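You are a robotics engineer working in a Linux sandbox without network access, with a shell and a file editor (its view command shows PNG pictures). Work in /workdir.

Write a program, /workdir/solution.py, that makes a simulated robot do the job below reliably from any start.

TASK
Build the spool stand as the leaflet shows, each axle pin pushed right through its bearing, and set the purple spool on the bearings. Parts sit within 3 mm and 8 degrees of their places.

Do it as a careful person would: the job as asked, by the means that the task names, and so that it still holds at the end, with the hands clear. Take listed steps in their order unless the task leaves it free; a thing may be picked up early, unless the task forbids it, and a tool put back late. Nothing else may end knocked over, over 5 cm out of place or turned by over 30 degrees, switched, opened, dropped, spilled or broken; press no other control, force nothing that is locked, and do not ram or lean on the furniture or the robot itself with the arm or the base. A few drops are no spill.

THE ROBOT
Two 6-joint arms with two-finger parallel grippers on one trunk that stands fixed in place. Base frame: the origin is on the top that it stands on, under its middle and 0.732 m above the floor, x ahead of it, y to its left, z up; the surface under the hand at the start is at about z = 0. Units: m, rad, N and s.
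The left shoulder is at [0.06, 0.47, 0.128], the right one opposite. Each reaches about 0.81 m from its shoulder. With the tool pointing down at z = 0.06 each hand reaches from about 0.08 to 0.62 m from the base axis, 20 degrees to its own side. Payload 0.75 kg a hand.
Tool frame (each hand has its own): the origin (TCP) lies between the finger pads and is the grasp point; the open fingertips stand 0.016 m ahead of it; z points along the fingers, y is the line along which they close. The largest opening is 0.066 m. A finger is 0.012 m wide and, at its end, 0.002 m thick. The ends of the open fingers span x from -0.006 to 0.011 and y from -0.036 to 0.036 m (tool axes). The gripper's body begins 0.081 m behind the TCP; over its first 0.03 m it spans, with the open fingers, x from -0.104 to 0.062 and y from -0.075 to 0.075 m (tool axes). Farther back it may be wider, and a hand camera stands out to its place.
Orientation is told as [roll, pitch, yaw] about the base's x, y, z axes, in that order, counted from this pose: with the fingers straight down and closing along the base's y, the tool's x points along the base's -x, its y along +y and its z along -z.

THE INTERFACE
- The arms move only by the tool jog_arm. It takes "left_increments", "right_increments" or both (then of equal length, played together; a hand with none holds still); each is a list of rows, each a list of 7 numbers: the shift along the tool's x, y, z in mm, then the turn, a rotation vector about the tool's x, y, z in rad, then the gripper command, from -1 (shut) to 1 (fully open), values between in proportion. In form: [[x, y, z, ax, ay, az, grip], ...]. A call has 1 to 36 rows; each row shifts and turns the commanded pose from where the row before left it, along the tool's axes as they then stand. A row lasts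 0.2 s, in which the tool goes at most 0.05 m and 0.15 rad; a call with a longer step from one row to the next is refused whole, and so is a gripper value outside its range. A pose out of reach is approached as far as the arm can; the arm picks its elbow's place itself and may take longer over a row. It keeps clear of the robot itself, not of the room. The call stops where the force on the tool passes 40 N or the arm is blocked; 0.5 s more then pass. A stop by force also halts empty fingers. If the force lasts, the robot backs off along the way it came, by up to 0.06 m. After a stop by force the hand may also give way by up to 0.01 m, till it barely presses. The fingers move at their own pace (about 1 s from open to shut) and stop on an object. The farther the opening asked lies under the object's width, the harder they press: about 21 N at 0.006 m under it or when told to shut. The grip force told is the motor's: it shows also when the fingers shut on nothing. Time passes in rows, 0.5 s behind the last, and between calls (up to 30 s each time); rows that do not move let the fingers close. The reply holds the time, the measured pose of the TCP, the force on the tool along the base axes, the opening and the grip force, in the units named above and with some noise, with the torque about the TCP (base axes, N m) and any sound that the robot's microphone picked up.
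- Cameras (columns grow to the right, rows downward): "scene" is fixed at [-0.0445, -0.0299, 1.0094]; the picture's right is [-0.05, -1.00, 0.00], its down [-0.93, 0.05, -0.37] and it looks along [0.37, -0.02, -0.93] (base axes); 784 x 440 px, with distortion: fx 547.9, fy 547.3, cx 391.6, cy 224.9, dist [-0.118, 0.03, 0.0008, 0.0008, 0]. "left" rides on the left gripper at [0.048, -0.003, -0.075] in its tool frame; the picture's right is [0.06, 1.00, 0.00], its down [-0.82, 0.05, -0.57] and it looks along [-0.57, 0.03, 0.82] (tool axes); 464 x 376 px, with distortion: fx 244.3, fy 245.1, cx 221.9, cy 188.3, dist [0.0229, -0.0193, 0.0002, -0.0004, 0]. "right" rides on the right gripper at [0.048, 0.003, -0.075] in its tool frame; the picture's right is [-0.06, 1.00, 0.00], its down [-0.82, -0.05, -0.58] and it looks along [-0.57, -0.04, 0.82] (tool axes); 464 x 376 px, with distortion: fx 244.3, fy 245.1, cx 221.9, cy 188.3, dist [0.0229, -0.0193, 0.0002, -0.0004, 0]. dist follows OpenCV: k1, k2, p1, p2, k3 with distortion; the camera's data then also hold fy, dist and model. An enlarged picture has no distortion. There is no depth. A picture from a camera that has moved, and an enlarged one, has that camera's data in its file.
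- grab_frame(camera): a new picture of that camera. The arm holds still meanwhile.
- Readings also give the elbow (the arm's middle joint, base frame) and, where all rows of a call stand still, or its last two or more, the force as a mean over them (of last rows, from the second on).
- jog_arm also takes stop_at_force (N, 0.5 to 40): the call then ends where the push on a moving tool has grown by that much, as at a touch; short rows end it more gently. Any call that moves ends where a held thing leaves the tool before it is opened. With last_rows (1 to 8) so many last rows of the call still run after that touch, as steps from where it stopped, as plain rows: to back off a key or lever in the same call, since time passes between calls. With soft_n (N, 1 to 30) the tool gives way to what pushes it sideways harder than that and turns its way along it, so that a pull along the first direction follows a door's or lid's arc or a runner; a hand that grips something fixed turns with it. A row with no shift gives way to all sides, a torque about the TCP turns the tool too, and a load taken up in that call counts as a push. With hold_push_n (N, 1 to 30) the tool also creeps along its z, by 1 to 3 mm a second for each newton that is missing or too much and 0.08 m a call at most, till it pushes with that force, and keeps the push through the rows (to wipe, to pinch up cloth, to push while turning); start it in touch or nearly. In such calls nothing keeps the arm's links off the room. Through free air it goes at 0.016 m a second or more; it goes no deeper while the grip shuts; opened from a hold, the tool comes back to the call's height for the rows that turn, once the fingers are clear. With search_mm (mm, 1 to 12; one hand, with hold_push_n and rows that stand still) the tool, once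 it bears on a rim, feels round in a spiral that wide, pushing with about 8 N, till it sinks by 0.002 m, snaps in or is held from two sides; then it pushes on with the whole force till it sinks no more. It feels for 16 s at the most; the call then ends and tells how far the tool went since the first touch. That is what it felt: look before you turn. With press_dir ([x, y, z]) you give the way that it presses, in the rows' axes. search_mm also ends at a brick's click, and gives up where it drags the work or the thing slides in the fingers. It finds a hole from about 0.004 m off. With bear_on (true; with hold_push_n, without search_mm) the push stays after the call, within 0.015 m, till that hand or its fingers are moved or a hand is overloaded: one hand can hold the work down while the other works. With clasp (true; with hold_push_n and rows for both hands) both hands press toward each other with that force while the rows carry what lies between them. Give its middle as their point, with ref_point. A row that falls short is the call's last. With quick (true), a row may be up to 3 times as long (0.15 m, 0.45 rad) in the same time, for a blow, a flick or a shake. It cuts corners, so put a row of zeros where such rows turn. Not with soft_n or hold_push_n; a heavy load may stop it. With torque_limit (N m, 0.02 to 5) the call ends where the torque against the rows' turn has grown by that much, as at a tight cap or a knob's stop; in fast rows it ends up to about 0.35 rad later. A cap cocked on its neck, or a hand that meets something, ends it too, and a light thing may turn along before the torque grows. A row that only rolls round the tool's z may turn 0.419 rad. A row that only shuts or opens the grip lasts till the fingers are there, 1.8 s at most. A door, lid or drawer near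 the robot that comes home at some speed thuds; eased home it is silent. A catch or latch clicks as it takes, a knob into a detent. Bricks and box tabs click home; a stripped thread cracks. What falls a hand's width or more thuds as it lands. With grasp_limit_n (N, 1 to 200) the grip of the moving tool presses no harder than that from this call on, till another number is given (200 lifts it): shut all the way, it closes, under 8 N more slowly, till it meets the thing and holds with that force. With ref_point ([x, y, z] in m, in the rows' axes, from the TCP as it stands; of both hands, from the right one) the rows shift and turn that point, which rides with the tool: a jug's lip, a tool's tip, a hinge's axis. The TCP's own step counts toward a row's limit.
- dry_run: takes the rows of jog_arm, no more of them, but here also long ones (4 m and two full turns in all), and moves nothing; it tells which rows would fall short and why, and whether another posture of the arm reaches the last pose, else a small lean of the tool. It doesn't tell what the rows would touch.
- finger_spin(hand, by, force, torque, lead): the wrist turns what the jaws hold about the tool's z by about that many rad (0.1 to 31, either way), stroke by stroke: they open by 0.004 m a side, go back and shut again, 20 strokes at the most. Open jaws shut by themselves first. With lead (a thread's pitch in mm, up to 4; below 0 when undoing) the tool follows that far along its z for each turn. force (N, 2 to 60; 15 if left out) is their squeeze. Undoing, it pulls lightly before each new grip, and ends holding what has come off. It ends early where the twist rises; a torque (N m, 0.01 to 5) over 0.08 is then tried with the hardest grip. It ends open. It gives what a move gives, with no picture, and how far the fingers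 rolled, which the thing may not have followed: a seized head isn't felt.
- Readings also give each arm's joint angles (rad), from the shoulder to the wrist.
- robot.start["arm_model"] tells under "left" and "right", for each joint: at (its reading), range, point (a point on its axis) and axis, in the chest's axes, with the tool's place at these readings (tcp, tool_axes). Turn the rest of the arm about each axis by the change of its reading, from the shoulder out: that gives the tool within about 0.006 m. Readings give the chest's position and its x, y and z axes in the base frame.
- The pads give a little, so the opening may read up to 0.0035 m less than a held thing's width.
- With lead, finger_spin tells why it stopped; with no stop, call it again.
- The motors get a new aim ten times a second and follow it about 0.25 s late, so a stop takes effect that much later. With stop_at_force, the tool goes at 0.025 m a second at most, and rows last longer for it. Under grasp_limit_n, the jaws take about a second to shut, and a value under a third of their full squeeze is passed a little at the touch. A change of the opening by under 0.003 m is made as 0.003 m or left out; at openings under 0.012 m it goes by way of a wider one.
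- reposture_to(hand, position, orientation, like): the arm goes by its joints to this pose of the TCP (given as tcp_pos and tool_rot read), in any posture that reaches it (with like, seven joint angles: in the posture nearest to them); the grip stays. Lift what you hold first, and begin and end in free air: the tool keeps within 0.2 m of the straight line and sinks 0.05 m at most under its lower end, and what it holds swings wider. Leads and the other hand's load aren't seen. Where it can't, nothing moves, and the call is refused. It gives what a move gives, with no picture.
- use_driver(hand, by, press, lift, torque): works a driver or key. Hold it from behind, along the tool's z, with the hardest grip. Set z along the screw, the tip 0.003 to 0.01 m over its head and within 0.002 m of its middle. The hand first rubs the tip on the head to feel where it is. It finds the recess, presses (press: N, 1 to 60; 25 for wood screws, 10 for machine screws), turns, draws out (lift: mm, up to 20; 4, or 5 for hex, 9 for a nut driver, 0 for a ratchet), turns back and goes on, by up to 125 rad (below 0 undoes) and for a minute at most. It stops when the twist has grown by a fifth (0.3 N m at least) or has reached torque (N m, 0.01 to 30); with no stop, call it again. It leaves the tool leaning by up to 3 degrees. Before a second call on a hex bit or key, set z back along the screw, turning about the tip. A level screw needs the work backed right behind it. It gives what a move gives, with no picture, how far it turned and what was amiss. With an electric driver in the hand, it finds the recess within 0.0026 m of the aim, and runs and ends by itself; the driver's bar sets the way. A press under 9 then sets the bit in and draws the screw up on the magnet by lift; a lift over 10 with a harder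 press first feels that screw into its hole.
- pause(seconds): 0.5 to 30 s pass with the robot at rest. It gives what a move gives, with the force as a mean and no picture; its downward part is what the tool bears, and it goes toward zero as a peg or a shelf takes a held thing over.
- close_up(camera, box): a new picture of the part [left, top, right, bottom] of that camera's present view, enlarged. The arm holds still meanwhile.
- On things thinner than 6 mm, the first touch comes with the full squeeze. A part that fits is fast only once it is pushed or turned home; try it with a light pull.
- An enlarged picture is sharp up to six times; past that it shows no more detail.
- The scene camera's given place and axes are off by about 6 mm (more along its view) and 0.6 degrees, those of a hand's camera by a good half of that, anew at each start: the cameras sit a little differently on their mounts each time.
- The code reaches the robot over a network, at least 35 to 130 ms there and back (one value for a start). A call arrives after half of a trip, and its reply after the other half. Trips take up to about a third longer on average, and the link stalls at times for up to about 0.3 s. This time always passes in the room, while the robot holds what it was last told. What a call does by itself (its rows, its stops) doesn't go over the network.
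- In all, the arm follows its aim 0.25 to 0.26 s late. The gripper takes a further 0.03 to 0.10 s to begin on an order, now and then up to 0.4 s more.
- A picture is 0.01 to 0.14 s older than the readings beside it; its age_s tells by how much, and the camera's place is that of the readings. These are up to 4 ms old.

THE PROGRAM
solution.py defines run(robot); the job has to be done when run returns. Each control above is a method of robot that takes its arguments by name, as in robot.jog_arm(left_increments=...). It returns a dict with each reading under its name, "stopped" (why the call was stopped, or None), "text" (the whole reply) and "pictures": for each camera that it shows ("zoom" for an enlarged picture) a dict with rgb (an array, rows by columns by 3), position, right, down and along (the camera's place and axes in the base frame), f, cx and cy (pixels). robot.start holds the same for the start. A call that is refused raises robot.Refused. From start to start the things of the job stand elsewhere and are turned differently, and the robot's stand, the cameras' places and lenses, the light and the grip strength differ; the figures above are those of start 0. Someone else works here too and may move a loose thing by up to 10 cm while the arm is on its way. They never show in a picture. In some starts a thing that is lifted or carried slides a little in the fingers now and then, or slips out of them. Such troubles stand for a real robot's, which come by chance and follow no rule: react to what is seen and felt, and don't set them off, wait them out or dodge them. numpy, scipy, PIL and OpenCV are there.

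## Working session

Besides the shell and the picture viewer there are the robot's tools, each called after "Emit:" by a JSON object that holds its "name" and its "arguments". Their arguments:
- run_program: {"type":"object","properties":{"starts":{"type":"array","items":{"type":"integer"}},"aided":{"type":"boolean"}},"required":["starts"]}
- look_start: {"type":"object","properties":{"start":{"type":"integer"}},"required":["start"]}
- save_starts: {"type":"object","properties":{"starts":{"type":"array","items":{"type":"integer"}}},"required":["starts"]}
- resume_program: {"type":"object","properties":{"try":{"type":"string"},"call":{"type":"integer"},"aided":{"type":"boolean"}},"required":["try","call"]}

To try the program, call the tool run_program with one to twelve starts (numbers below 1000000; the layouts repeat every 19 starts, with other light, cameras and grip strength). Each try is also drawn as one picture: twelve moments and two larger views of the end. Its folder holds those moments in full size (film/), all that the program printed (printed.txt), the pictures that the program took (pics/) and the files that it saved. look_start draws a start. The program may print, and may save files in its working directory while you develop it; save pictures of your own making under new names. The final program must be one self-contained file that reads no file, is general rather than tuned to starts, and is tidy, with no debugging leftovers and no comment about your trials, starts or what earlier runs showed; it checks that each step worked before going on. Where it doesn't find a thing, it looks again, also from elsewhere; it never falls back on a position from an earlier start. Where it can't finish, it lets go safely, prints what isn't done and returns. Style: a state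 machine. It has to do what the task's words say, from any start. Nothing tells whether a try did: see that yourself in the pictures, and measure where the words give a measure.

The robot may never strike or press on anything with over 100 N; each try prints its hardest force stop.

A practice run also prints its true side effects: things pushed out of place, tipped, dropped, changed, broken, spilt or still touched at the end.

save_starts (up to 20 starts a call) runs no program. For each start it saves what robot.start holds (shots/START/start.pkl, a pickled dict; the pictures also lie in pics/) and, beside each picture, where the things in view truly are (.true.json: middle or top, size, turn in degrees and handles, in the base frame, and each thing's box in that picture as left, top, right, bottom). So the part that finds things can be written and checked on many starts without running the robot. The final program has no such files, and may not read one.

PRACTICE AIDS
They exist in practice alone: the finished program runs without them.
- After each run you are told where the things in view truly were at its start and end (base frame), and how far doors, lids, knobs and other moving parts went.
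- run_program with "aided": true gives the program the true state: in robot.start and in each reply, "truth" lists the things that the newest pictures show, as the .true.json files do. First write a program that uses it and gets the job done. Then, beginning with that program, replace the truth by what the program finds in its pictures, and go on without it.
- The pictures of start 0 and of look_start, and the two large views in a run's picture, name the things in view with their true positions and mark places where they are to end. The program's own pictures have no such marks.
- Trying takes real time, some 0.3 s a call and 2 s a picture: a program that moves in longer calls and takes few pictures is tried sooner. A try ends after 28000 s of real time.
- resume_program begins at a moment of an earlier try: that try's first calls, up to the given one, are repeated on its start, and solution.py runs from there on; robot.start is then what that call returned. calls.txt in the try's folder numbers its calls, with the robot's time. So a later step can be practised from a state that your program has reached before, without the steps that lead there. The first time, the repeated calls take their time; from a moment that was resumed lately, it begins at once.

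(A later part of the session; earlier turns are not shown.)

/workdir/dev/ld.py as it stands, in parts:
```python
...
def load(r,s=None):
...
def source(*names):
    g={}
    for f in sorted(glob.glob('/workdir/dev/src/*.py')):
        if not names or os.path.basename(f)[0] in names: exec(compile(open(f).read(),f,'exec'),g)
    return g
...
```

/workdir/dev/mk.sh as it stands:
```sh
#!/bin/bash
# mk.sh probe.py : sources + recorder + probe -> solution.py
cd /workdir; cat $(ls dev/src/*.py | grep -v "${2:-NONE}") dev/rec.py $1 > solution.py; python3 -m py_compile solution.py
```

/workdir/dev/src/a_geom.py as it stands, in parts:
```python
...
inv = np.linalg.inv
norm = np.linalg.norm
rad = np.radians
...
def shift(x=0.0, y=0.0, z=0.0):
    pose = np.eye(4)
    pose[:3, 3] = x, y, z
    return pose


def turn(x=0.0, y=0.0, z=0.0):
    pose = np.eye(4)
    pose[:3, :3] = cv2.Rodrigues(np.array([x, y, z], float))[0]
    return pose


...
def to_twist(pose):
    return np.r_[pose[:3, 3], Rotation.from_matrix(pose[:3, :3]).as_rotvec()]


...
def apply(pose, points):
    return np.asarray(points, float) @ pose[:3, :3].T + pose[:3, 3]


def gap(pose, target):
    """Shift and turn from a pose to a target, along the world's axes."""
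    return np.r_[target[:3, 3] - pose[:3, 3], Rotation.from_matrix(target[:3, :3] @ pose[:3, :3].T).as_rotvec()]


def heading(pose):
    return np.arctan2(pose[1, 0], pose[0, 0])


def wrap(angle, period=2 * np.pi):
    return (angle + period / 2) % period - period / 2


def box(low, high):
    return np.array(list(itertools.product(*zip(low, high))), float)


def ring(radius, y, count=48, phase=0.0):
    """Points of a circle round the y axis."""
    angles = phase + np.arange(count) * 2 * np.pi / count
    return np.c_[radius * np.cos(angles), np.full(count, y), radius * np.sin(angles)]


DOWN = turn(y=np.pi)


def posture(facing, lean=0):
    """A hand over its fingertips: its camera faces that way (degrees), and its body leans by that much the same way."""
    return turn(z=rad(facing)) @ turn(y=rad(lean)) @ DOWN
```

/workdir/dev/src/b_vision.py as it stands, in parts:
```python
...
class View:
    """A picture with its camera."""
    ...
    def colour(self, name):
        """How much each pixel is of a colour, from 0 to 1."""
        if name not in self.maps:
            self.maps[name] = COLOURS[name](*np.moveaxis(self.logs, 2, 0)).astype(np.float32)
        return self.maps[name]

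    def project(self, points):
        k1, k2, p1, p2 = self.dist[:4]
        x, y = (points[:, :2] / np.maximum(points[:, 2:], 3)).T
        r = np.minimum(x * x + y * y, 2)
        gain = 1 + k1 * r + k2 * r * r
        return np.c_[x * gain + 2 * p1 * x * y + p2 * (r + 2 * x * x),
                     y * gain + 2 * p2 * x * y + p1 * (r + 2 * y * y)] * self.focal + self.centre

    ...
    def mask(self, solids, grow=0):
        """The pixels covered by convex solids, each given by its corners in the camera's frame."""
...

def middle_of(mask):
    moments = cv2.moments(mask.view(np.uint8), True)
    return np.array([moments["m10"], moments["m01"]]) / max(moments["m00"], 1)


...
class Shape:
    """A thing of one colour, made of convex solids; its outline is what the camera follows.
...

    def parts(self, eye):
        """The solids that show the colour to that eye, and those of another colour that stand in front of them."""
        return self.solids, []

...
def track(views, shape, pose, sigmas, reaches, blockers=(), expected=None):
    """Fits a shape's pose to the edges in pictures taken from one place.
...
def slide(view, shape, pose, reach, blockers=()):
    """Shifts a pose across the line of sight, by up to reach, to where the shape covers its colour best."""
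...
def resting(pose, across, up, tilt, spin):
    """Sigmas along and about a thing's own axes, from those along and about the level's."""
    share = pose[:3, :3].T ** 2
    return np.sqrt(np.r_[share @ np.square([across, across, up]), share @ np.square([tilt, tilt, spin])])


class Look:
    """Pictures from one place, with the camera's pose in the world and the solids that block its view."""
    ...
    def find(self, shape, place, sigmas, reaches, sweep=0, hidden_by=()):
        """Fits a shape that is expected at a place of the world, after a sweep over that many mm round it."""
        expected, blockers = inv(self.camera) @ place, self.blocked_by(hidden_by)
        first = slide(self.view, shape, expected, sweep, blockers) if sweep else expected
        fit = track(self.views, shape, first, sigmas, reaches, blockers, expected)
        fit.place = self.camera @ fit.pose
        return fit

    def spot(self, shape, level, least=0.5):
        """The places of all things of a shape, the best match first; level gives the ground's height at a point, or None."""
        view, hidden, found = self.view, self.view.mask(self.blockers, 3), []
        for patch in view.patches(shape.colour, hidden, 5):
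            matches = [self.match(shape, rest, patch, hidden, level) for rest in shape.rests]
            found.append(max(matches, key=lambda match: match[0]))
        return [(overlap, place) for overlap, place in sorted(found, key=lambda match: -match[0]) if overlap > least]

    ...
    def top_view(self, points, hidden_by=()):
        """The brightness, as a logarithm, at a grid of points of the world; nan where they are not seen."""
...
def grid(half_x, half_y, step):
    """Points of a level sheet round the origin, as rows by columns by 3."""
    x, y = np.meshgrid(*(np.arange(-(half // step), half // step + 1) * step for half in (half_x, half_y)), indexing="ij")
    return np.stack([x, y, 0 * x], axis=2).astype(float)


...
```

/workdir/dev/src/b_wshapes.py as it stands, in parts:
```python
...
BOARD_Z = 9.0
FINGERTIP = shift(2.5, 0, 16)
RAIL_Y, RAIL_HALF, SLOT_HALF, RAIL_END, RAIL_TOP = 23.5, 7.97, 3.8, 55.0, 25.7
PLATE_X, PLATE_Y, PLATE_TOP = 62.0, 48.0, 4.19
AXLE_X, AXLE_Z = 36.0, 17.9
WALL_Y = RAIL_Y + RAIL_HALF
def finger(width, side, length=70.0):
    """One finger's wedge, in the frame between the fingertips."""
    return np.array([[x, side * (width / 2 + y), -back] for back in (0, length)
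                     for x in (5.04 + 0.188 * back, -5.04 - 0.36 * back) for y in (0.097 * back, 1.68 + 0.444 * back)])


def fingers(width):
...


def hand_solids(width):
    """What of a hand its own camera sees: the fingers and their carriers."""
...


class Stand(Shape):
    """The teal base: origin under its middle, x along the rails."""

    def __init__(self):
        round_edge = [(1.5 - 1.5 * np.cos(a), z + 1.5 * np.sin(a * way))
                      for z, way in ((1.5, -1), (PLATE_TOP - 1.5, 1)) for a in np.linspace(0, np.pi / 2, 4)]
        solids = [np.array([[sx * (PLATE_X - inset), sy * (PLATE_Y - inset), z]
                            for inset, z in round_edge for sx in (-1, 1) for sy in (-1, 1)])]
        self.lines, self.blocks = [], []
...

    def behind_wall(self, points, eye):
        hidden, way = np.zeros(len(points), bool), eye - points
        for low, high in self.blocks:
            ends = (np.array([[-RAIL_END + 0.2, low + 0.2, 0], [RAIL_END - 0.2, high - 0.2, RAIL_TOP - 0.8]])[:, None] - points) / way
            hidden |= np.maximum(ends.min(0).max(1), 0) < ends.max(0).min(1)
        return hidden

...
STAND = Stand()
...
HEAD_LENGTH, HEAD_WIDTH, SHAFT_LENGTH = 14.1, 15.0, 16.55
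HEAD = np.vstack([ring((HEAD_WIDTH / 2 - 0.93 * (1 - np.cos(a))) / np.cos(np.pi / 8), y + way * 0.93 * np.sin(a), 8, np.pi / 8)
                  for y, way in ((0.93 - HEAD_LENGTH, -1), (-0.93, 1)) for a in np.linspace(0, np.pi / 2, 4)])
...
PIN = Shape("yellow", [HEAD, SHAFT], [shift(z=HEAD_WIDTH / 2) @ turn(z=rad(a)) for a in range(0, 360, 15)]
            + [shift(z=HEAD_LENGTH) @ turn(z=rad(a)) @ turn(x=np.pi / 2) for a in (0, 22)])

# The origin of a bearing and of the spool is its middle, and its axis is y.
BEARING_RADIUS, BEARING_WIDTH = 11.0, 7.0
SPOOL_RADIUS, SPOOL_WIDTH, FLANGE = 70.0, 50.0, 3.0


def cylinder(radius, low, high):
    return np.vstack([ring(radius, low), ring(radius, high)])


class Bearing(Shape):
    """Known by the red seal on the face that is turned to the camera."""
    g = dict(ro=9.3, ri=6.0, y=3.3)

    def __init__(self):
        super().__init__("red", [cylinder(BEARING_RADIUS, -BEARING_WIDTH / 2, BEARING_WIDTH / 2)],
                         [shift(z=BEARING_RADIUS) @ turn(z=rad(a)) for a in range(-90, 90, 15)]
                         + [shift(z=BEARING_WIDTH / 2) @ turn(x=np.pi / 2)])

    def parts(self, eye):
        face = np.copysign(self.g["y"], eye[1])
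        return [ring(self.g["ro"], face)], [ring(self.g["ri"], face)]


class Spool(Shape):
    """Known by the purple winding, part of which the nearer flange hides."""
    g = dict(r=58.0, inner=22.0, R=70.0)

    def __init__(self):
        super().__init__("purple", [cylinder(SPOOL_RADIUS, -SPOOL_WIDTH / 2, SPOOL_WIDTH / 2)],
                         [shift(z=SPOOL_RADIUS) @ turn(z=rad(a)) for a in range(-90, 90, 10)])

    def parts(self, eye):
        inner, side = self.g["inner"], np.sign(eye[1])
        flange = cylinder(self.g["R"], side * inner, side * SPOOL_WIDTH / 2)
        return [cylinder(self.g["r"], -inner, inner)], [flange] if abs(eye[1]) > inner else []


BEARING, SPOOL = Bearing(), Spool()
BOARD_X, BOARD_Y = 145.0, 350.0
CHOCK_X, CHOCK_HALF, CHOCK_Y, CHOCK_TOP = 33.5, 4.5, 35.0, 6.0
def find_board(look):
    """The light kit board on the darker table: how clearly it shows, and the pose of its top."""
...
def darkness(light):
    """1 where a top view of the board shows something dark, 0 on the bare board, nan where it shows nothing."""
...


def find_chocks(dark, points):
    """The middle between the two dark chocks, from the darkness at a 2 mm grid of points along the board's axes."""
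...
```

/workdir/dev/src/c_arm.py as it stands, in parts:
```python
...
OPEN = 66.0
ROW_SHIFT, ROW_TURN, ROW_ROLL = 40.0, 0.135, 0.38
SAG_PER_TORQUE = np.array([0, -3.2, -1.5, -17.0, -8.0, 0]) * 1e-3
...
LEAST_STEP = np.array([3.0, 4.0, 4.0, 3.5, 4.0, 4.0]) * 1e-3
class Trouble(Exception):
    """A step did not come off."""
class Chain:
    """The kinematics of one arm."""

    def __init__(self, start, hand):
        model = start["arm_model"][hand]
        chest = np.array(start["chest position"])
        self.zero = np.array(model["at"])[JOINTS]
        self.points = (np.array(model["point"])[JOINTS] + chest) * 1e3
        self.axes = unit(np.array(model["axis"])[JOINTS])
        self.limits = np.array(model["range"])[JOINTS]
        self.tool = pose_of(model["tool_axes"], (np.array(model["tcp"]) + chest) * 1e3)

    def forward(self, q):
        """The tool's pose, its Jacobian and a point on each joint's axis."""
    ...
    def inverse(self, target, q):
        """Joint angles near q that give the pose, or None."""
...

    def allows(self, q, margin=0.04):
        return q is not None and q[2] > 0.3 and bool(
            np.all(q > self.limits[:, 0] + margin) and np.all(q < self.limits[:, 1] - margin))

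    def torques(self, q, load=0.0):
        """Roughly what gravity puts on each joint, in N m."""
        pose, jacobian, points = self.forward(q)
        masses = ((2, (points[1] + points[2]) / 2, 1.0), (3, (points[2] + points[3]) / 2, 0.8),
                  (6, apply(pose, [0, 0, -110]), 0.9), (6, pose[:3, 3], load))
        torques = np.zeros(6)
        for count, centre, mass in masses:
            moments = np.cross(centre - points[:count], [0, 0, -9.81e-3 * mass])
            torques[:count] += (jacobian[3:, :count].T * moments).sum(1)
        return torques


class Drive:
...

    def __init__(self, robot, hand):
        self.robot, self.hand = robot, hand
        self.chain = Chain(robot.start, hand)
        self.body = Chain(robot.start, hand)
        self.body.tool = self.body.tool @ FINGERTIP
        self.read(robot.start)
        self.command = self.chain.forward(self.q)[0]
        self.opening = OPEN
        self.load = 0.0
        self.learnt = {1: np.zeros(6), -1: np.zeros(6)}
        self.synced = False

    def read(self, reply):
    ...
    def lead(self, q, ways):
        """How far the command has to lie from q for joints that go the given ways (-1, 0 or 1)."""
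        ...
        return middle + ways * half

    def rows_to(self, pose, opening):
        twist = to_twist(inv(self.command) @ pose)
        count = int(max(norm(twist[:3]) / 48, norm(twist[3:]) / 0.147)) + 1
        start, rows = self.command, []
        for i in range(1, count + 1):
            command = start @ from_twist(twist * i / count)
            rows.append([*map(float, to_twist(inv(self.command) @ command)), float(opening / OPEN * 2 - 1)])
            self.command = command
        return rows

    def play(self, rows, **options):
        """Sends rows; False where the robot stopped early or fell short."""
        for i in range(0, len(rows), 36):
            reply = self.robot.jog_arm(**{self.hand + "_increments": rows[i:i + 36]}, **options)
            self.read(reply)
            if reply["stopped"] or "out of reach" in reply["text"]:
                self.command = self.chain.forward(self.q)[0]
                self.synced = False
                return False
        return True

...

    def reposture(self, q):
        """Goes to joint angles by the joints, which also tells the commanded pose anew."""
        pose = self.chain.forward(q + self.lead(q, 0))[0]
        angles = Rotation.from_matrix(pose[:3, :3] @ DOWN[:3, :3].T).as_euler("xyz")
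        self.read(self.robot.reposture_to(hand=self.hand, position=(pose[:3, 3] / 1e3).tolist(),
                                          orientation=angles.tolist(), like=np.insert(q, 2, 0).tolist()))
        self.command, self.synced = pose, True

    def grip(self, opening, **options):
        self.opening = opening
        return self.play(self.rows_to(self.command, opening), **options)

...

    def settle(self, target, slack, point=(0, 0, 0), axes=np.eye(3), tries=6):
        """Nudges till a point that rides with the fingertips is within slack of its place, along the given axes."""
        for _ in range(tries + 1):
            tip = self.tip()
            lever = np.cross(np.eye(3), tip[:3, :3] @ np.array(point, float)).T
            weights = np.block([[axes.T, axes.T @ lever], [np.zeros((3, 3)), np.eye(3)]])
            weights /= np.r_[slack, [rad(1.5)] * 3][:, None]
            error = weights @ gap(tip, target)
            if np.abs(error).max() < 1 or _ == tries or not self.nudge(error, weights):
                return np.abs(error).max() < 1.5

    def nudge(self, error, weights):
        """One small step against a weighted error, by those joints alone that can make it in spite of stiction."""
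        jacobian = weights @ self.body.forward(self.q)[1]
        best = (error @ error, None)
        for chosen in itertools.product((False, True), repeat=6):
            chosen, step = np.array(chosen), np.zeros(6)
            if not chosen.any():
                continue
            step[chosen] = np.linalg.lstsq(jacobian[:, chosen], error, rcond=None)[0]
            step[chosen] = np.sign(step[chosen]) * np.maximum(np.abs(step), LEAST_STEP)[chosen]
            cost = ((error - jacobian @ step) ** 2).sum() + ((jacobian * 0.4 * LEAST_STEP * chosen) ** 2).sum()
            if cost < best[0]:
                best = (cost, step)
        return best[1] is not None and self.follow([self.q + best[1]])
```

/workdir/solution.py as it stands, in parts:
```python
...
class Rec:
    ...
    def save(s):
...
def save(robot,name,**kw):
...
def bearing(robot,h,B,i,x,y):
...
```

```bash
cd /workdir; export OMP_NUM_THREADS=1; python3 - <<'E'
import sys;sys.path.insert(0,'dev')
from ld import *
G=source('a','b','c');globals().update(G)
st=pickle.load(open('shots/0/start.pkl','rb'))
for h in('left','right'):
    c=Chain(st,h);print(c.zero,'\n',c.limits.T,'\n',c.axes,'\n',c.points)
print(st['text'][:600]);print([k for k in st])
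for S in range(19):
    st=pickle.load(open(f'shots/{S}/start.pkl','rb'));print(S,np.array(st['left_tcp_pos'])*1e3,np.array(st['right_tcp_pos'])*1e3,st['chest position'],Chain(st,'left').points[0],end='\n')
E
grep -h "stopped\|left the tool" -r runs/009_start0/calls.txt | head -3
```

```text
[ 0.57 -0.12  1.45 -0.    1.81  0.57] 
 [[-3.05 -1.82  0.03 -3.05 -1.83 -3.05]
 [ 3.05  1.22  3.11  3.05  2.2   3.05]] 
 [[ 0.    0.   -1.  ]
 [ 0.54  0.84  0.  ]
 [ 0.54  0.84  0.  ]
 [-0.82  0.52 -0.23]
 [ 0.54  0.84  0.  ]
 [ 0.   -0.    1.  ]] 
 [[ 60.  470.   80. ]
 [ 60.  470.  128. ]
 [ 80.8 456.8 432.9]
 [244.8 352.3 479.4]
 [326.9 300.  502.6]
 [326.5 300.4 397.9]]
[-0.   -0.07  1.73  0.    1.49  0.  ] 
 [[-3.05 -1.82  0.03 -3.05 -1.83 -3.05]
 [ 3.05  1.22  3.11  3.05  2.2   3.05]] 
 [[ 0.    0.    1.  ]
 [ 0.    1.    0.  ]
 [ 0.    1.    0.  ]
 [ 1.   -0.   -0.09]
 [ 0.    1.    0.  ]
 [-0.01  0.   -1.  ]] 
 [[  60.  -470.    80. ]
 [  60.  -470.   128. ]
 [  99.1 -470.1  431.4]
 [ 298.3 -470.6  413.5]
 [ 397.9 -470.8  404.5]
 [ 396.9 -470.5  299.8]]
t: 0.0
left_tcp_pos: [0.3262, 0.3008, 0.303]
left_tool_rot: [0.004, 0.002, 0.002]
left_wrist_force: [0.5, -0.1, -1.0]
left_ft_torque: [0.02, -0.02, 0.01]
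left_width: 0.0659
left_grasp_force: 0.0
left_joint angles: [0.567, -0.115, 0.0, 1.452, -0.002, 1.81, 0.567]
left_elbow: [0.081, 0.4571, 0.4332]
right_tcp_pos: [0.3961, -0.4703, 0.2047]
right_tool_rot: [0.004, 0.009, -0.005]
right_wrist_force: [0.2, -0.6, -0.3]
right_ft_torque: [-0.01, 0.0, 0.01]
right_width: 0.0659
right_grasp_force: 0.0
right_joint angles: [-0.002, -0.068, 0.0, 1.728, 0.003, 1.491, 0.002]
right_elbow: [0.099, -0.4699, 0.431
['stopped', 'text', 't', 'left_tcp_pos', 'left_tool_rot', 'left_wrist_force', 'left_ft_torque', 'left_width', 'left_grasp_force', 'left_joint angles', 'left_elbow', 'right_tcp_pos', 'right_tool_rot', 'right_wrist_force', 'right_ft_torque', 'right_width', 'right_grasp_force', 'right_joint angles', 'right_elbow', 'chest position', 'chest axes', 'pictures', 'arm_model']
0 [326.2 300.8 303. ] [ 396.1 -470.3  204.7] [-0.0, -0.0, 0.128] [ 60. 470.  80.]
1 [399.1 443.2 285. ] [ 396.1 -469.9  204.7] [0.0001, 0.0001, 0.1279] [ 60.1 470.1  79.9]
2 [373.7 315.3 250.5] [350.  -56.1 219.8] [0.0001, 0.0001, 0.128] [ 60.1 470.1  80. ]
3 [295.8 385.3 283.3] [289.7  -6.5 220.7] [0.0001, 0.0001, 0.128] [ 60.1 470.1  80. ]
4 [359.1 335.4 251.8] [353.1 -34.4 219.7] [0.0, -0.0, 0.1279] [ 60.  470.   79.9]
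5 [296.1 194.7 285.1] [347.3 -69.6 220.8] [0.0001, 0.0, 0.1279] [ 60.1 470.   79.9]
6 [332.9 253.8 282. ] [289.8  -6.4 220.4] [0.0, 0.0, 0.128] [ 60. 470.  80.]
7 [314.1 277.1 280.8] [289.9  -4.6 219.7] [-0.0, -0.0, 0.128] [ 60. 470.  80.]
8 [334.8 351.2 299.3] [352.3 -37.3 219.3] [-0.0001, -0.0, 0.128] [ 59.9 470.   80. ]
9 [338.5 246.1 222.6] [347.3 -67.7 220.6] [-0.0001, -0.0, 0.1281] [ 59.9 470.   80.1]
10 [341.5 466.6 254.7] [ 395.7 -469.6  204.8] [0.0, 0.0001, 0.1283] [ 60.  470.1  80.3]
11 [350.7 227.9 222.4] [345.9 -75.3 220.7] [-0.0, -0.0002, 0.128] [ 60.  469.8  80. ]
12 [340.5 243.6 222.3] [290.1 -11.4 221. ] [0.0, 0.0, 0.128] [ 60. 470.  80.]
13 [308.1 175.  273.4] [350.2 -54.  219.6] [-0.0, 0.0001, 0.1282] [ 60.  470.1  80.2]
14 [357.2 346.  309.2] [287.5 -40.5 248.1] [0.0, -0.0001, 0.1282] [ 60.  469.9  80.2]
15 [381.6 306.7 246.9] [289.5 -15.2 220.4] [-0.0001, 0.0001, 0.1278] [ 59.9 470.1  79.8]
16 [342.7 240.7 267.5] [349.8 -56.8 219.8] [0.0002, -0.0003, 0.128] [ 60.2 469.7  80. ]
17 [281.1 372.2 347.2] [ 395.7 -470.2  203.8] [0.0, 0.0001, 0.1279] [ 60.  470.1  79.9]
18 [291.  301.1 323.9] [290.1  -3.  219.8] [0.0, -0.0001, 0.128] [ 60.  469.9  80. ]
```

```bash
cd /workdir; export OMP_NUM_THREADS=1; python3 - <<'E'
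p='dev/src/a_geom.py';s=open(p).read()
s=s.replace('''DOWN = turn(y=np.pi)
''','''def cylinder(radius, low, high):
    return np.vstack([ring(radius, low), ring(radius, high)])


def box_distance(points, low, high):
    """How far points lie outside a box; negative inside it."""
    beyond = np.maximum(np.subtract(low, points), np.subtract(points, high))
    return norm(np.maximum(beyond, 0), axis=-1) + np.minimum(beyond.max(-1), 0)


def levelled(pose):
    """The pose without its tilt."""
    return shift(*pose[:3, 3]) @ turn(z=heading(pose))


DOWN = turn(y=np.pi)
''')
open(p,'w').write(s)

p='dev/src/b_wshapes.py';s=open(p).read()
s=s.replace('''def cylinder(radius, low, high):
    return np.vstack([ring(radius, low), ring(radius, high)])


''','')
s=s.replace('''    def behind_wall(''','''    def distance(self, points):
        return np.minimum(box_distance(points, [-PLATE_X, -PLATE_Y, 0], [PLATE_X, PLATE_Y, PLATE_TOP]),
                          box_distance(points, [-RAIL_END, -WALL_Y, 0], [RAIL_END, WALL_Y, AXLE_Z + BEARING_RADIUS]))

    def behind_wall(''')
s=s.replace('''    g = dict(ro=9.3, ri=6.0, y=3.3)
''','').replace('self.g["y"]','BEARING_WIDTH / 2').replace('self.g["ro"]','9.3').replace('self.g["ri"]','6.0')
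s=s.replace('''    g = dict(r=58.0, inner=22.0, R=70.0)
''','').replace('self.g["inner"]','SPOOL_WIDTH / 2 - FLANGE').replace('self.g["R"]','SPOOL_RADIUS').replace('self.g["r"]','WINDING_RADIUS')
s=s.replace('SPOOL_RADIUS, SPOOL_WIDTH, FLANGE = 70.0, 50.0, 3.0','SPOOL_RADIUS, SPOOL_WIDTH, FLANGE, WINDING_RADIUS = 70.0, 50.0, 3.0, 58.0\nSPOOL_Z = AXLE_Z + np.sqrt((SPOOL_RADIUS + BEARING_RADIUS) ** 2 - AXLE_X ** 2)')
s=s.replace('''class Stand(Shape):''','''def hand_points(width):
    """Points all over a hand: fingers, rail, camera, side block, motor and wrist."""
    wedges = [finger(width, side, length)[4:] for side in (1, -1) for length in (0, 10, 20, 35, 50, 70)]
    blocks = [([-20, -76, -110], [20, 76, -86]), ([20, -8, -104], [58, 8, -85]), ([-120, -21, -150], [-70, 21, -106]),
              ([-70, -18, -145], [10, 18, -110]), ([-40, -40, -235], [36, 40, -145])]
    return np.vstack(wedges + [list(itertools.product(*(np.linspace(a, b, int((b - a) / 22) + 2) for a, b in zip(*block))))
                               for block in blocks])


class Stand(Shape):''')
s=s.replace('''# The origin of a bearing''','''PIN_HEAD = Shape("yellow", [HEAD], usable=lambda p: (p[:, 1] < -1) | (np.abs(p[:, 0]) > 4.5))

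# The origin of a bearing''').replace('for a in (0, 22)])\n\nPIN_HEAD','for a in (0, 22)])\nPIN_HEAD')
open(p,'w').write(s)

p='dev/src/b_vision.py';s=open(p).read()
s=s.replace('''    def parts(self, eye):
        """The solids that show''','''    def distance(self, points):
        """How far points of its own frame lie from the thing, taken as a cylinder."""
        corners = np.vstack(self.solids)
        radius = norm(corners[:, ::2], axis=1).max()
        return box_distance(np.c_[norm(points[:, ::2], axis=1), points[:, 1]],
                            [-radius, corners[:, 1].min()], [radius, corners[:, 1].max()])

    def parts(self, eye):
        """The solids that show''')
s=s.replace('''def middle_of(mask):''','''class Camera:
    """One of the robot's cameras."""

    def __init__(self, robot, name):
        self.robot, self.name = robot, name
        self.first = View(robot.start["pictures"][name])

    def picture(self):
        return View(self.robot.grab_frame(camera=self.name)["pictures"][self.name])

    def enlarged(self, points, margin):
        """An enlarged picture of some points of the camera's frame, with a margin in mm round them."""
        pixels, size = self.first.project(points), np.array([self.first.width, self.first.height])
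        room = margin * self.first.focal[0] / max(points[:, 2].mean(), 20)
        low, high = np.maximum(pixels.min(0) - room, 0), np.minimum(pixels.max(0) + room, size)
        half = size / 2 * np.clip(((high - low) / size).max(), 1 / 6, 1)
        middle = np.clip((low + high) / 2, half, size - half)
        frame = np.rint(np.r_[middle - half, middle + half]).astype(int).tolist()
        return View(self.robot.close_up(camera=self.name, box=frame)["pictures"]["zoom"])


def middle_of(mask):''')
s=s.replace('''        return [(overlap, place) for overlap, place in sorted''','''        return [place for overlap, place in sorted''')
open(p,'w').write(s)

p='dev/src/c_arm.py';s=open(p).read()
s=s.replace("ROW_SHIFT, ROW_TURN, ROW_ROLL = 40.0, 0.135, 0.38","ROW_SHIFT, ROW_TURN = 40.0, 0.135")
a=s.index('    def allows(');b=s.index('    def torques(')
s=s[:a]+'''    def allows(self, q, margin):
        """Whether the joints keep a margin from their ends, and the elbow from being straight."""
        return q is not None and q[2] > 0.3 + margin and bool(
            np.all(q > self.limits[:, 0] + margin) and np.all(q < self.limits[:, 1] - margin))

'''+s[b:]
a=s.index('    def play(');b=s.index('    def reposture(')
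s=s[:a]+'''    def play(self, rows):
        for i in range(0, len(rows), 36):
            reply = self.robot.jog_arm(**{self.name + "_increments": rows[i:i + 36]})
            self.read(reply)
            if reply["stopped"] or "out of reach" in reply["text"]:
                self.command, self.synced = self.chain.forward(self.q)[0], False
                raise Trouble(f"the {self.name} hand stopped: {reply['stopped'] or 'out of reach'}")

    def follow(self, path, opening=None, free=True):
        """Goes through joint angles, one row each. In free air it learns from where it comes to rest."""
        self.opening = self.opening if opening is None else opening
        rows, start, last, ways = [], self.q, self.q, np.zeros(6)
        for q in path:
            moving = np.abs(q - last) > 1e-3
            ways = np.where(moving, np.sign(q - last), ways)
            last = np.where(moving, q, last)
            rows += self.rows_to(self.chain.forward(q + self.lead(q, ways))[0])
        rows += self.rows_to(self.command) + self.rows_to(self.chain.forward(path[-1] + self.lead(path[-1], 0))[0])
        self.play(rows)
        if free and not self.synced:
            self.reposture(path[-1])
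        elif free:
            error = np.clip(path[-1] - self.q, -0.012, 0.012)
            for way in (1, -1):
                self.learnt[way] += 0.3 * error * (ways == way) * (np.abs(path[-1] - start) > 0.6 * LEAST_STEP)

'''+s[b:]
s=s.replace("def rows_to(self, pose, opening):","def rows_to(self, pose):").replace("float(opening / OPEN * 2 - 1)","float(self.opening / OPEN * 2 - 1)")
a=s.index('    def grip(');b=s.index('    def settle(')
s=s[:a]+'''    def grip(self, opening):
        self.opening = opening
        self.play(self.rows_to(self.command))

    def tip(self, q=None):
        """Where the fingertips truly are, as far as that is known."""
        return self.body.forward(self.q if q is None else q)[0]

    def solve(self, target, margin):
        """Joint angles that put the fingertips at a pose, or None."""
        x, y, _ = target[:3, 3] - self.shoulder
        q = np.array([np.arctan2(y, x) * self.chain.axes[0, 2], 0.3, 1.3, 0, 1.5, 0])
        pose, jacobian, _ = self.body.forward(q)
        q[5] = heading(inv(pose) @ target) * (jacobian[3:, 5] @ pose[:3, 2])
        q = self.body.inverse(target, q)
        return wrap(q) if q is not None and self.chain.allows(wrap(q), margin) else None

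    def line(self, q, target, step=ROW_SHIFT):
        """Joint angles that take the fingertips from those of q straight to a pose, or None."""
        start, path = self.tip(q), []
        way = gap(start, target)
        count = int(max(norm(way[:3]) / step, norm(way[3:]) / ROW_TURN)) + 1
        for part in np.arange(1, count + 1) / count:
            pose = turn(*way[3:] * part) @ start
            pose[:3, 3] = start[:3, 3] + way[:3] * part
            q = self.body.inverse(pose, q)
            if not self.chain.allows(q, 0.0):
                return None
            path.append(q)
        return path

    def swing(self, q, target):
        """Joint angles that go evenly from q to others."""
        poses = [self.tip(between) for between in np.linspace(q, target, 9)]
        steps = np.array([gap(a, b) for a, b in zip(poses, poses[1:])])
        count = int(8 * max(norm(steps[:, :3], axis=1).max() / ROW_SHIFT, norm(steps[:, 3:], axis=1).max() / ROW_TURN)) + 1
        return list(np.linspace(q, target, count + 1))

    def go(self, target, step=ROW_SHIFT, opening=None, free=True):
        path = self.line(self.q, target, step)
        if path is None:
            raise Trouble(f"the {self.name} hand cannot reach {target[:3, 3].round()}")
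        self.follow(path, opening, free)

'''+s[b:]
s=s.replace("        return best[1] is not None and self.follow([self.q + best[1]])\n","        if best[1] is not None:\n            self.follow([self.q + best[1]])\n        return best[1] is not None\n")
s=s.replace('''    def __init__(self, robot, hand):
        self.robot, self.hand = robot, hand
        self.chain = Chain(robot.start, hand)
        self.body = Chain(robot.start, hand)
''','''    def __init__(self, robot, name):
        self.robot, self.name = robot, name
        self.chain, self.body = Chain(robot.start, name), Chain(robot.start, name)
        self.shoulder = self.chain.points[1]
''').replace('self.hand','self.name').replace('def __init__(self, start, hand):\n        model = start["arm_model"][hand]','def __init__(self, start, name):\n        model = start["arm_model"][name]')
open(p,'w').write(s)
E
cat > dev/src/d_hand.py <<'E'


# ---------------------------------------------------------------- hands and their cameras

OFFSET_SIGMAS = np.array([0.014, 0.010, 0.010, 0.04, 0.025, 0.04])


class Hand(Drive):
    """An arm with its camera. It learns how far its joints are from their readings by looking at the stand."""

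    def __init__(self, robot, name):
        super().__init__(robot, name)
        self.side = np.sign(self.shoulder[1])
        self.camera = Camera(robot, name)
        self.mount = inv(self.chain.forward(self.q)[0]) @ self.camera.first.pose
        self.tip_in_camera = inv(self.mount) @ FINGERTIP
        self.thing, self.held = None, None
        self.state, self.covariance = np.zeros(9), np.zeros((9, 9))

    def forget_offsets(self):
        self.state[:6], self.body.zero = 0, self.chain.zero
        self.covariance = np.diag(np.r_[OFFSET_SIGMAS, 0, 0, 0] ** 2)

    def expect_stand(self, pose, distance, angle):
        """Takes the stand to be at a pose, give or take that much."""
        self.state[6:] = pose[0, 3], pose[1, 3], heading(pose)
        self.covariance[6:], self.covariance[:, 6:] = 0, 0
        self.covariance[6:, 6:] = np.diag(np.square([distance, distance, angle]))

    @property
    def stand(self):
        x, y, angle = self.state[6:]
        return shift(x, y, BOARD_Z) @ turn(z=angle)

    def learn(self, look, fit):
        """One Kalman step on the joints' offsets and the stand's place, from a fit of the stand."""
        def seen(state):
            self.state, self.body.zero = state, self.chain.zero - state[:6]
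            look.camera = self.tip(look.q) @ inv(self.tip_in_camera)
            return to_twist(inv(fit.pose) @ inv(look.camera) @ self.stand)

        prior = state = self.state
        lever = np.eye(6)
        lever[:3, 3:] = np.cross(np.eye(3), -apply(inv(fit.pose), self.tip_in_camera[:3, 3])).T
        noise = fit.covariance + lever @ np.diag(np.square([0.7] * 3 + [rad(0.3)] * 3)) @ lever.T
        for _ in range(2):
            miss = seen(state)
            jacobian = np.transpose([(seen(state + step) - miss) / 1e-4 for step in np.eye(9) * 1e-4])
            gain = self.covariance @ jacobian.T @ inv(jacobian @ self.covariance @ jacobian.T + noise)
            state = prior - gain @ (miss + jacobian @ (prior - state))
        seen(state)
        self.covariance = (np.eye(9) - gain @ jacobian) @ self.covariance
        fit.place = look.camera @ fit.pose

    def look(self):
        view = self.camera.picture()
        q = self.chain.inverse(view.pose @ inv(self.mount), self.q)
        self.q = self.q if q is None else q
        look = Look(view, self.tip() @ inv(self.tip_in_camera),
                    [apply(self.tip_in_camera, solid) for solid in hand_solids(self.width)])
        look.q = self.q
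        return look

    def enlarge(self, look, shape, place, margin):
        """Adds to a look an enlarged picture of a thing."""
        look.views.append(self.camera.enlarged(np.vstack(shape.placed(inv(look.camera) @ place)), margin))

    def find_fingers(self, views):
        """Measures where the fingertips are in the camera's frame, from the pictures that show them best."""
        shape, expected = fingers(self.width), inv(self.mount) @ FINGERTIP
        sigmas, reaches = [6, 6, 6, 0.01, 0.01, 0.01], [5, 4, 3, 2.1, 1, 1]
        fit = max((track([view], shape, slide(view, shape, expected, 12), sigmas, reaches, expected=expected)
                   for view in views), key=lambda fit: fit.support)
        if fit.support > 0.7:
            self.tip_in_camera = track(views, shape, fit.pose, sigmas, [1, 1], expected=expected).pose
        return fit.support > 0.7

    def take(self, thing, held):
        """Notes what the fingers hold, and its pose in their frame."""
        self.thing, self.held = thing, held
        self.load = 0.3 if thing and thing.shape is SPOOL else 0.0

    def load_solids(self):
        return self.thing.shape.placed(self.tip() @ self.held) if self.thing else []
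E
cat > dev/src/e_room.py <<'E'


# ---------------------------------------------------------------- what is known of the room

FIXTURE_TOP = BOARD_Z + 8
PARTS_TOP = BOARD_Z + 30
TALLEST = BOARD_Z + 2 * SPOOL_RADIUS


class Thing:
    """A thing and where it was last seen."""

    def __init__(self, shape, place):
        self.shape, self.place = shape, place

    @property
    def at(self):
        return self.place[:3, 3]

    @property
    def upended(self):
        """Whether its axis points up."""
        return abs(self.place[2, 1]) > 0.7

    def distance(self, points):
        return self.shape.distance(apply(inv(self.place), points)).min()

    def strays(self, place, distance, angle):
        """Whether another place differs from its own by more than that."""
        along = self.place[:3, 1] @ place[:3, 1]
        return norm(place[:3, 3] - self.at) > distance or (along if self.shape is PIN else abs(along)) < np.cos(rad(angle))


class Pocket:
    """One of the four places for a bearing and its pin; the poses are in the stand's frame."""

    def __init__(self, x, side):
        self.seat = shift(x, side * RAIL_Y, AXLE_Z)
        self.hole = shift(x, side * WALL_Y, AXLE_Z) @ turn(z=np.pi * (side > 0))
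        self.has_bearing = self.has_pin = False


class Room:
    """The board, the things on it and what the hands have to keep clear of."""

    def __init__(self):
        self.board = self.stand = self.spool = None
        self.loose = []
        self.pockets = [Pocket(x, side) for side in (1, -1) for x in (AXLE_X, -AXLE_X)]

    def level(self, point):
        """The height of the ground at a point; None where no part is looked for, as on the leaflet."""
        x, y, _ = apply(inv(self.board), point)
        if not (-BOARD_X - 150 < x < BOARD_X + 30 and abs(y) < BOARD_Y + 150):
            return None
        return BOARD_Z if abs(x) < BOARD_X and abs(y) < BOARD_Y else 0.0

    def fitted(self):
        """The heads of the pins that are in the stand."""
        return [Thing(PIN, self.stand.place @ pocket.hole) for pocket in self.pockets if pocket.has_pin]

    def things(self):
        return [thing for thing in (self.stand, self.spool) if thing] + self.loose

    def clearance(self, points, skip=()):
        """How near points come to the robot's post, to the leaflet that leans back behind the board, or to a thing."""
        gaps = [(norm(points[:, :2] - [5, 0], axis=1) - np.where(points[:, 2] < 70, 55, 32)).min()]
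        if self.board is not None:
            x, _, z = apply(inv(self.board), points).T
            gaps.append((BOARD_X + 25 + 0.36 * z - x).min())
        if not self.spool:
            gaps.append(points[:, 2].min() - TALLEST)
        others = self.things() + (self.fitted() if self.stand not in skip else [])
        return min(gaps + [thing.distance(points) for thing in others if thing not in skip])

    def note(self, shape, place):
        """Keeps a pin or bearing that was seen, unless it is one that is already in the stand."""
        thing = Thing(shape, place)
        for pocket in self.pockets:
            fitted, pose = (pocket.has_pin, pocket.hole) if shape is PIN else (pocket.has_bearing, pocket.seat)
            if fitted and norm((self.stand.place @ pose)[:2, 3] - thing.at[:2]) < 24:
                return None
        self.loose = [other for other in self.loose if other.shape is not shape or norm(other.at - thing.at) > 14] + [thing]
        return thing
E
cat > dev/src/f_job.py <<'E'


# ---------------------------------------------------------------- ways to look at things and to hold them

PIN_GRIP = shift(0, -9, -3) @ posture(-90, 20)
PIN_START = SHAFT_LENGTH + 3
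LEANS = (0, -10, 10, -20, 20, -30, 30, -40, 40)
STAND_REACHES = [10, 7, 5, 3, 3, 2, 1.2, 1.0]


def sights(point, facings, leans, distances, ahead=0):
    """Fingertip poses from which the hand's camera sees a point that lies so far along the fingers and so far ahead."""
    return [shift(*point) @ posture(facing, lean) @ shift(ahead, 0, -distance)
            for distance in distances for lean in leans for facing in facings]


def close_sights(thing, again):
    """Poses for a close look at a thing; for a second look, from farther off and from another side."""
    facing, leans, distance, ahead = {PIN: (-90, (20, 0, -20), 30, 0), BEARING: (90, (0, -15, -30), 32, 20),
                                      SPOOL: (0, (20, 0, -20, -35), 100, 10)}[thing.shape]
    facing += np.degrees(heading(thing.place)) + 90 * again
    return [pose for sides in ((0, 180), (45, 225, 135, 315), (90, 270)) for pose in
            sights(thing.at, np.add(facing, sides), leans, np.add(distance + 50 * again, (0, 40)), ahead)]


def grips(thing):
    """Fingertip poses to take a thing by, the best first."""
    place = thing.place
    if thing.shape is PIN:
        return [] if thing.upended else [place @ PIN_GRIP] + [
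            place @ shift(0, -HEAD_LENGTH / 2, -2) @ posture(facing, lean) for lean in LEANS[:7] for facing in (-90, 90)]
    if thing.upended:
        return [shift(*thing.at) @ shift(z=-2.5) @ posture(facing, -48) @ shift(x=-3.5) for facing in range(0, 360, 15)]
    above = 45 if thing.shape is SPOOL else 3
    return [place @ posture(facing, lean) @ shift(z=-above) for lean in LEANS for facing in (0, 180)]


def settings(place, held):
    """Fingertip poses that bring a round thing to a place, however it is turned about its axis; upright hands first."""
    poses = [place @ turn(z=flip) @ turn(y=rad(angle)) @ inv(held) for angle in range(0, 360, 5) for flip in (0, np.pi)]
    return sorted((pose for pose in poses if pose[2, 2] < -0.65), key=lambda pose: pose[2, 2])


def over_walls(pose, width):
    """A pose in the stand's frame, raised or lowered till the fingertips are just clear of the rails."""
    lowest = apply(pose, np.vstack([finger(width, side, 1) for side in (1, -1)]))[:, 2].min()
    return shift(z=RAIL_TOP + 2.3 - lowest) @ pose


# ---------------------------------------------------------------- moving and looking

class Crew:
    """Both hands and the scene camera at work in the room, one hand at a time."""

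    def __init__(self, robot):
        self.hands = [Hand(robot, name) for name in ("left", "right")]
        self.scene, self.scene_error = Camera(robot, "scene"), np.eye(4)
        self.room = Room()
        self.margin = 30

    def nearest_first(self, point):
        return sorted(self.hands, key=lambda hand: norm(hand.shoulder - point))

    def pick(self, hand, poses, skip=(), width=OPEN):
        """The first pose that the hand reaches with room to spare, else the first that it just reaches; or None."""
        points, second_best = hand_points(width), None
        for pose in poses:
            placed = apply(pose, points)
            room = min(self.room.clearance(placed, list(skip) + [hand.thing]), placed[len(placed) // 5:, 2].min() - BOARD_Z)
            q = hand.solve(pose, 0.15) if room > self.margin / 3 else None
            if q is not None and room > self.margin and q[2] > 0.75 and abs(q[5]) < 2.2:
                return pose
            if q is not None and second_best is None:
                second_best = pose
        return second_best

    def need(self, hand, poses, skip=(), width=OPEN):
        pose = self.pick(hand, poses, skip, width)
        if pose is None:
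            raise Trouble(f"the {hand.name} hand has no room or reach for its next step")
        return pose

    def route(self, hand, q, target, width):
        """Up, across and down to a pose, as low as the way is clear; or None."""
        points = hand_points(width)
        load = np.vstack(hand.thing.shape.placed(hand.held)) if hand.thing else points

        def clear(pose):
            own, carried = apply(pose, points), apply(pose, load)
            return min(self.room.clearance(np.vstack([own, carried]), [hand.thing]),
                       own[:, 2].min() - PARTS_TOP, carried[:, 2].min() - FIXTURE_TOP) > self.margin

        for height in range(55, 320, 12):
            up, over = (shift(z=max(0, height - pose[2, 3])) @ pose for pose in (hand.tip(q), target))
            if clear(up) and clear(over):
                rise, above = hand.line(q, up), hand.solve(over, 0.03)
                if rise is None or above is None:
                    return None
                across, down = hand.swing(rise[-1], above), hand.line(above, target)
                if down and all(clear(hand.tip(between)) for between in across):
                    return rise + across + across[-1:] + down
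        return None

    def travel(self, hand, target, opening=None):
        """Takes a hand to a pose, once the other one is out of the way."""
        for other in self.hands:
            if other is not hand:
                self.rest(other)
        self.move(hand, target, opening)

    def move(self, hand, target, opening):
        width = max(hand.width, opening or 0)
        path = self.route(hand, hand.q, target, width)
        if path is None:
            back = self.route(hand, hand.q, self.resting_pose(hand), width)
            onward = back and self.route(hand, back[-1], target, width)
            path = onward and back + onward
        if not path:
            raise Trouble(f"no clear way for the {hand.name} hand")
        hand.follow(path, opening)

    @staticmethod
    def resting_pose(hand):
        return shift(*hand.shoulder) @ shift(220, hand.side * 20, 110) @ DOWN

    def rest(self, hand):
        if not hand.synced or norm(gap(hand.tip(), self.resting_pose(hand))[:3]) > 40:
            self.move(hand, self.resting_pose(hand), None if hand.thing else OPEN)

    def scene_look(self, points=None):
        camera = inv(self.scene_error) @ self.scene.first.pose
        return Look(self.scene.picture() if points is None else self.scene.enlarged(apply(inv(camera), points), 20), camera)

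    def look_from(self, hand, poses):
        """A look from the best of some poses, or None where none will do."""
        pose = self.pick(hand, poses)
        if pose is None:
            return None
        self.travel(hand, pose, OPEN)
        return hand.look()

    def overviews(self, near):
        """Looks over the whole board and round it by the hands' cameras, those near a point first."""
        board, plans = self.room.board, []
        for hand, (x, y, facing) in itertools.product(self.hands, ((30, 210, 90), (0, 230, 0), (0, 0, 0), (0, 40, -90),
                                                                   (-140, 100, 135), (0, 400, 45))):
            point = apply(board, [x, hand.side * y, 0])
            facings = np.degrees(heading(board)) + hand.side * facing + np.array([0, 25, -25])
            plans.append((norm(point - near) + 0.2 * norm(point - hand.shoulder), hand,
                          sights(point, facings, (-10, 5, -25), (130, 170, 220), 50)))
        for _, hand, poses in sorted(plans, key=lambda plan: plan[0]):
            look = self.look_from(hand, poses)
            if look:
                yield look

    def fit_stand(self, look, expected, hidden_by=(), sigmas=(8, 2, 0.015, 0.08)):
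        """Fits the stand where it is expected, or else wherever the picture shows it."""
        def places():
            yield expected
            for place in look.spot(STAND, self.room.level):
                yield place @ turn(z=np.pi * (np.cos(heading(place) - heading(expected)) < 0))

        for place in places():
            fit = look.find(STAND, place, resting(place, *sigmas), STAND_REACHES, 3 * sigmas[0], hidden_by)
            if fit.support > 0.7 and fit.count > 50:
                return fit
        return None

    def see_stand(self, hand, look, hidden_by=()):
        """The stand's place as this hand sees it now."""
        fit = self.fit_stand(look, self.room.stand.place, hidden_by)
        if fit is None:
            raise Trouble("the stand is not to be seen where it was")
        hand.expect_stand(fit.place, 5, 0.05)
        hand.learn(look, fit)
        self.room.stand.place = hand.stand
        return fit.place

    def calibrate(self, hand):
        """Looks at the stand from three sides, to learn where the hand and its fingertips truly are."""
        stand, side, sightings = self.room.stand, hand.side, []
        hand.forget_offsets()
        hand.expect_stand(stand.place, 15, 0.03)
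        hidden_by = SPOOL.placed(self.room.spool.place) if self.room.spool else []
        for facing, lean, distance in ((90, 22, 130), (0, 0, 90), (90, 22, 60), (40, 10, 120), (-40, 0, 150), (130, 10, 150)):
            look = self.look_from(hand, sights(stand.at, [side * facing], (lean, lean - 15, lean - 30),
                                               np.add(distance, (0, 40, 80, 120, 160)), 10))
            fit = look and self.fit_stand(look, hand.stand, hidden_by, (12, 8, 0.06, 0.1))
            if fit:
                hand.enlarge(look, STAND, fit.place, 5)
                fit = look.find(STAND, fit.place, resting(fit.place, 8, 8, 0.05, 0.1), STAND_REACHES[4:], 0, hidden_by)
                hand.learn(look, fit)
                sightings.append((look, fit))
            if len(sightings) >= 3 and hand.find_fingers([look.view for look, _ in sightings]):
                hand.forget_offsets()
                hand.expect_stand(hand.stand, 30, 0.1)
                for look, fit in sightings:
                    hand.learn(look, fit)
                return
        raise Trouble(f"the {hand.name} hand could not get its bearings from the stand")

    def find_cradle(self, hand):
        """The place between the chocks, where the spool cannot roll."""
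        room, points = self.room, apply(self.room.board, grid(BOARD_X - 8, BOARD_Y - 8, 2) + [0, 0, CHOCK_TOP / 2])
        hidden_by = SPOOL.placed(room.spool.place) + STAND.placed(room.stand.place)
        darks = [darkness(self.scene_look().top_view(points, hidden_by))]
        for back in (0, 80, -60):
            aim = apply(room.board, [0, hand.side * (0.7 * BOARD_Y + back), 0])
            look = self.look_from(hand, sights(aim, np.array([0, -30, 30, -90]) * hand.side, (25, 10, -5), (170, 200, 240)))
            if look:
                darks.append(darkness(look.top_view(points, hidden_by)))
            dark = darks[0]
            for newer in darks[1:]:
                dark = np.where(np.isnan(newer), dark, newer)
            score, point = find_chocks(dark, points)
            if score > 0.4 and len(darks) > 1:
                return shift(point[0], point[1], BOARD_Z + SPOOL_RADIUS) @ turn(z=heading(room.board))
        raise Trouble("the chocks for the spool are not to be seen")

    def free_places(self):
        """Points of the bare board, those that both hands reach best first."""
        points = apply(self.room.board, grid(BOARD_X, BOARD_Y, 4))
        bare = np.pad(darkness(self.scene_look().top_view(points))[1:-1, 1:-1] < 0.5, 1)
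        wide = 4 * cv2.distanceTransform(bare.astype(np.uint8), cv2.DIST_L2, 5) > 26
        points = [point for point in points[::5, ::5][wide[::5, ::5]] if self.room.clearance(point[None]) > 36]
        return sorted(points, key=lambda point: max(norm(point - hand.shoulder) for hand in self.hands))


# ---------------------------------------------------------------- the job

class Job(Crew):
    """The state machine: each state is a method that does one step, checks it and returns the next state."""

    MOST_TROUBLES, MOST_STEPS = 14, 260

    def __init__(self, robot):
        super().__init__(robot)
        self.refusal = robot.Refused
        self.calibrated = self.spool_seated = False
        self.hand = self.thing = self.pocket = self.goal = self.wanted = self.lost_near = self.destination = None

    def run(self):
        state, troubles = self.survey, 0
        for _ in range(self.MOST_STEPS):
            try:
                state = state()
            except (Trouble, self.refusal) as trouble:
                print(f"Trouble in {state.__name__}: {trouble}")
                state, troubles = self.recover, troubles + 1
            if state is None or troubles > self.MOST_TROUBLES:
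                break
        self.finish()

    def survey(self):
        """With both hands out of the way, finds the board, the stand and the spool."""
        room = self.room
        for hand in self.hands:
            self.rest(hand)
        look = self.scene_look()
        if room.board is None or not self.calibrated:
            clearness, board = find_board(look)
            if clearness < 0.25:
                raise Trouble("the kit board is not to be seen")
            room.board = board
        self.watch(look)
        if not room.stand:
            self.wanted = STAND
            return self.search
        return self.choose if self.calibrated else self.get_bearings

    def watch(self, look):
        """Notes the stand and the spool where a look shows them, unless that is about where they were."""
        room = self.room
        for shape, known in ((STAND, room.stand), (SPOOL, room.spool)):
            for place in look.spot(shape, room.level, 0.75 if known else 0.45)[:1]:
                place = levelled(look.find(shape, place, resting(place, 10, 1, 0.01, 0.2), [10, 7, 5, 4, 3]).place)
                if not known:
                    setattr(room, "stand" if shape is STAND else "spool", Thing(shape, place))
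                elif known.strays(place, 25, 15):
                    known.place = place @ turn(z=np.pi * (np.cos(heading(place) - heading(known.place)) < 0))

    def get_bearings(self):
        """Both hands learn where they are; the scene camera's error follows from that."""
        room = self.room
        for hand in self.hands[::-1]:
            self.calibrate(hand)
        error = shift(*room.stand.at - np.mean([hand.stand[:3, 3] for hand in self.hands], axis=0))
        error[2, 3] = 0
        self.scene_error, room.board = error @ self.scene_error, inv(error) @ room.board
        for thing in room.things():
            thing.place = inv(error) @ thing.place
        self.calibrated, self.margin = True, 10
        return self.choose

    def search(self):
        """Looks for a wanted kind of thing: by the scene camera, then by the hands' cameras from several places."""
        room, shape = self.room, self.wanted
        near = apply(room.board, [0, BOARD_Y, 0]) if self.lost_near is None else self.lost_near
        halves = (self.scene_look(apply(room.board, box([-BOARD_X - 60, 0, 0], [BOARD_X, side * (BOARD_Y + 60), 0])))
                  for side in (1, -1))
        for look in itertools.chain(halves if self.lost_near is not None else (), self.overviews(near)):
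            self.watch(look)
            for kind in (PIN, BEARING):
                for place in look.spot(kind, room.level, 0.4):
                    room.note(kind, place)
            if any(thing.shape is shape for thing in room.things()):
                return self.choose if self.calibrated else self.get_bearings
        raise Trouble("a part is nowhere to be seen")

    def spool_in_the_way(self):
        room, points = self.room, hand_points(30)
        poses = [pocket.hole @ shift(0, -back, up) @ PIN_GRIP for pocket in room.pockets if not pocket.has_pin
                 for back, up in ((0, 0), (PIN_START + 8, 0), (PIN_START + 8, 30))]
        poses += [pocket.seat @ shift(z=up) @ DOWN for pocket in room.pockets if not pocket.has_bearing for up in (10, 40)]
        return any(room.spool.distance(apply(room.stand.place @ pose, points)) < 18 for pose in poses)

    def choose(self):
        """Decides what comes next in the leaflet's order, and which hand takes which thing for it."""
        room = self.room
        if self.spool_seated:
            return None
        self.watch(self.scene_look())
        empty = [pocket for pocket in room.pockets if not pocket.has_bearing]
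        unpinned = [pocket for pocket in room.pockets if not pocket.has_pin]
        if not room.spool or not unpinned:
            self.wanted, self.goal = SPOOL, self.set_spool
        elif self.spool_in_the_way():
            self.wanted, self.goal = SPOOL, self.park_spool
        elif empty:
            self.wanted, self.goal, self.pocket = BEARING, self.seat_bearing, empty[0]
        else:
            self.wanted, self.goal, self.pocket = PIN, self.insert_pin, unpinned[0]
        things = sorted((thing for thing in room.things() if thing.shape is self.wanted),
                        key=lambda thing: norm(thing.at - room.stand.at))
        if not things:
            return self.search
        if self.wanted is PIN:
            fitter = self.fitter()
            for thing in things:
                if self.pick(fitter, grips(thing)[:1], [thing], 32) is not None:
                    self.hand, self.thing = fitter, thing
                    return self.locate
            self.goal = self.relay_pin
        for thing in things:
            for hand in self.nearest_first(thing.at):
                if self.pick(hand, grips(thing), [thing], 32) is not None:
                    self.hand, self.thing = hand, thing
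                    return self.prepare
        room.loose = []
        raise Trouble("no hand can get at the next part")

    def fitter(self):
        """The hand that pushes in the pin of the present pocket: the one on that side."""
        return self.nearest_first(apply(self.room.stand.place @ self.pocket.hole, [0, -100, 0]))[0]

    def prepare(self):
        """Finds where a thing that is only to be put aside can go, while the hand is still empty."""
        if self.goal == self.park_spool:
            self.destination = self.find_cradle(self.hand)
        elif self.goal == self.relay_pin:
            self.destination = self.free_places()
        return self.locate

    def locate(self):
        """Takes a close look at the chosen thing."""
        hand, thing, room = self.hand, self.thing, self.room
        shape = thing.shape
        for again in (False, True):
            look = self.look_from(hand, close_sights(thing, again))
            places = look.spot(shape, room.level, 0.4) if look else []
            for place in sorted(places, key=lambda place: norm(place[:3, 3] - thing.at))[:1]:
                if norm(place[:3, 3] - thing.at) > 30 and shape is not SPOOL:
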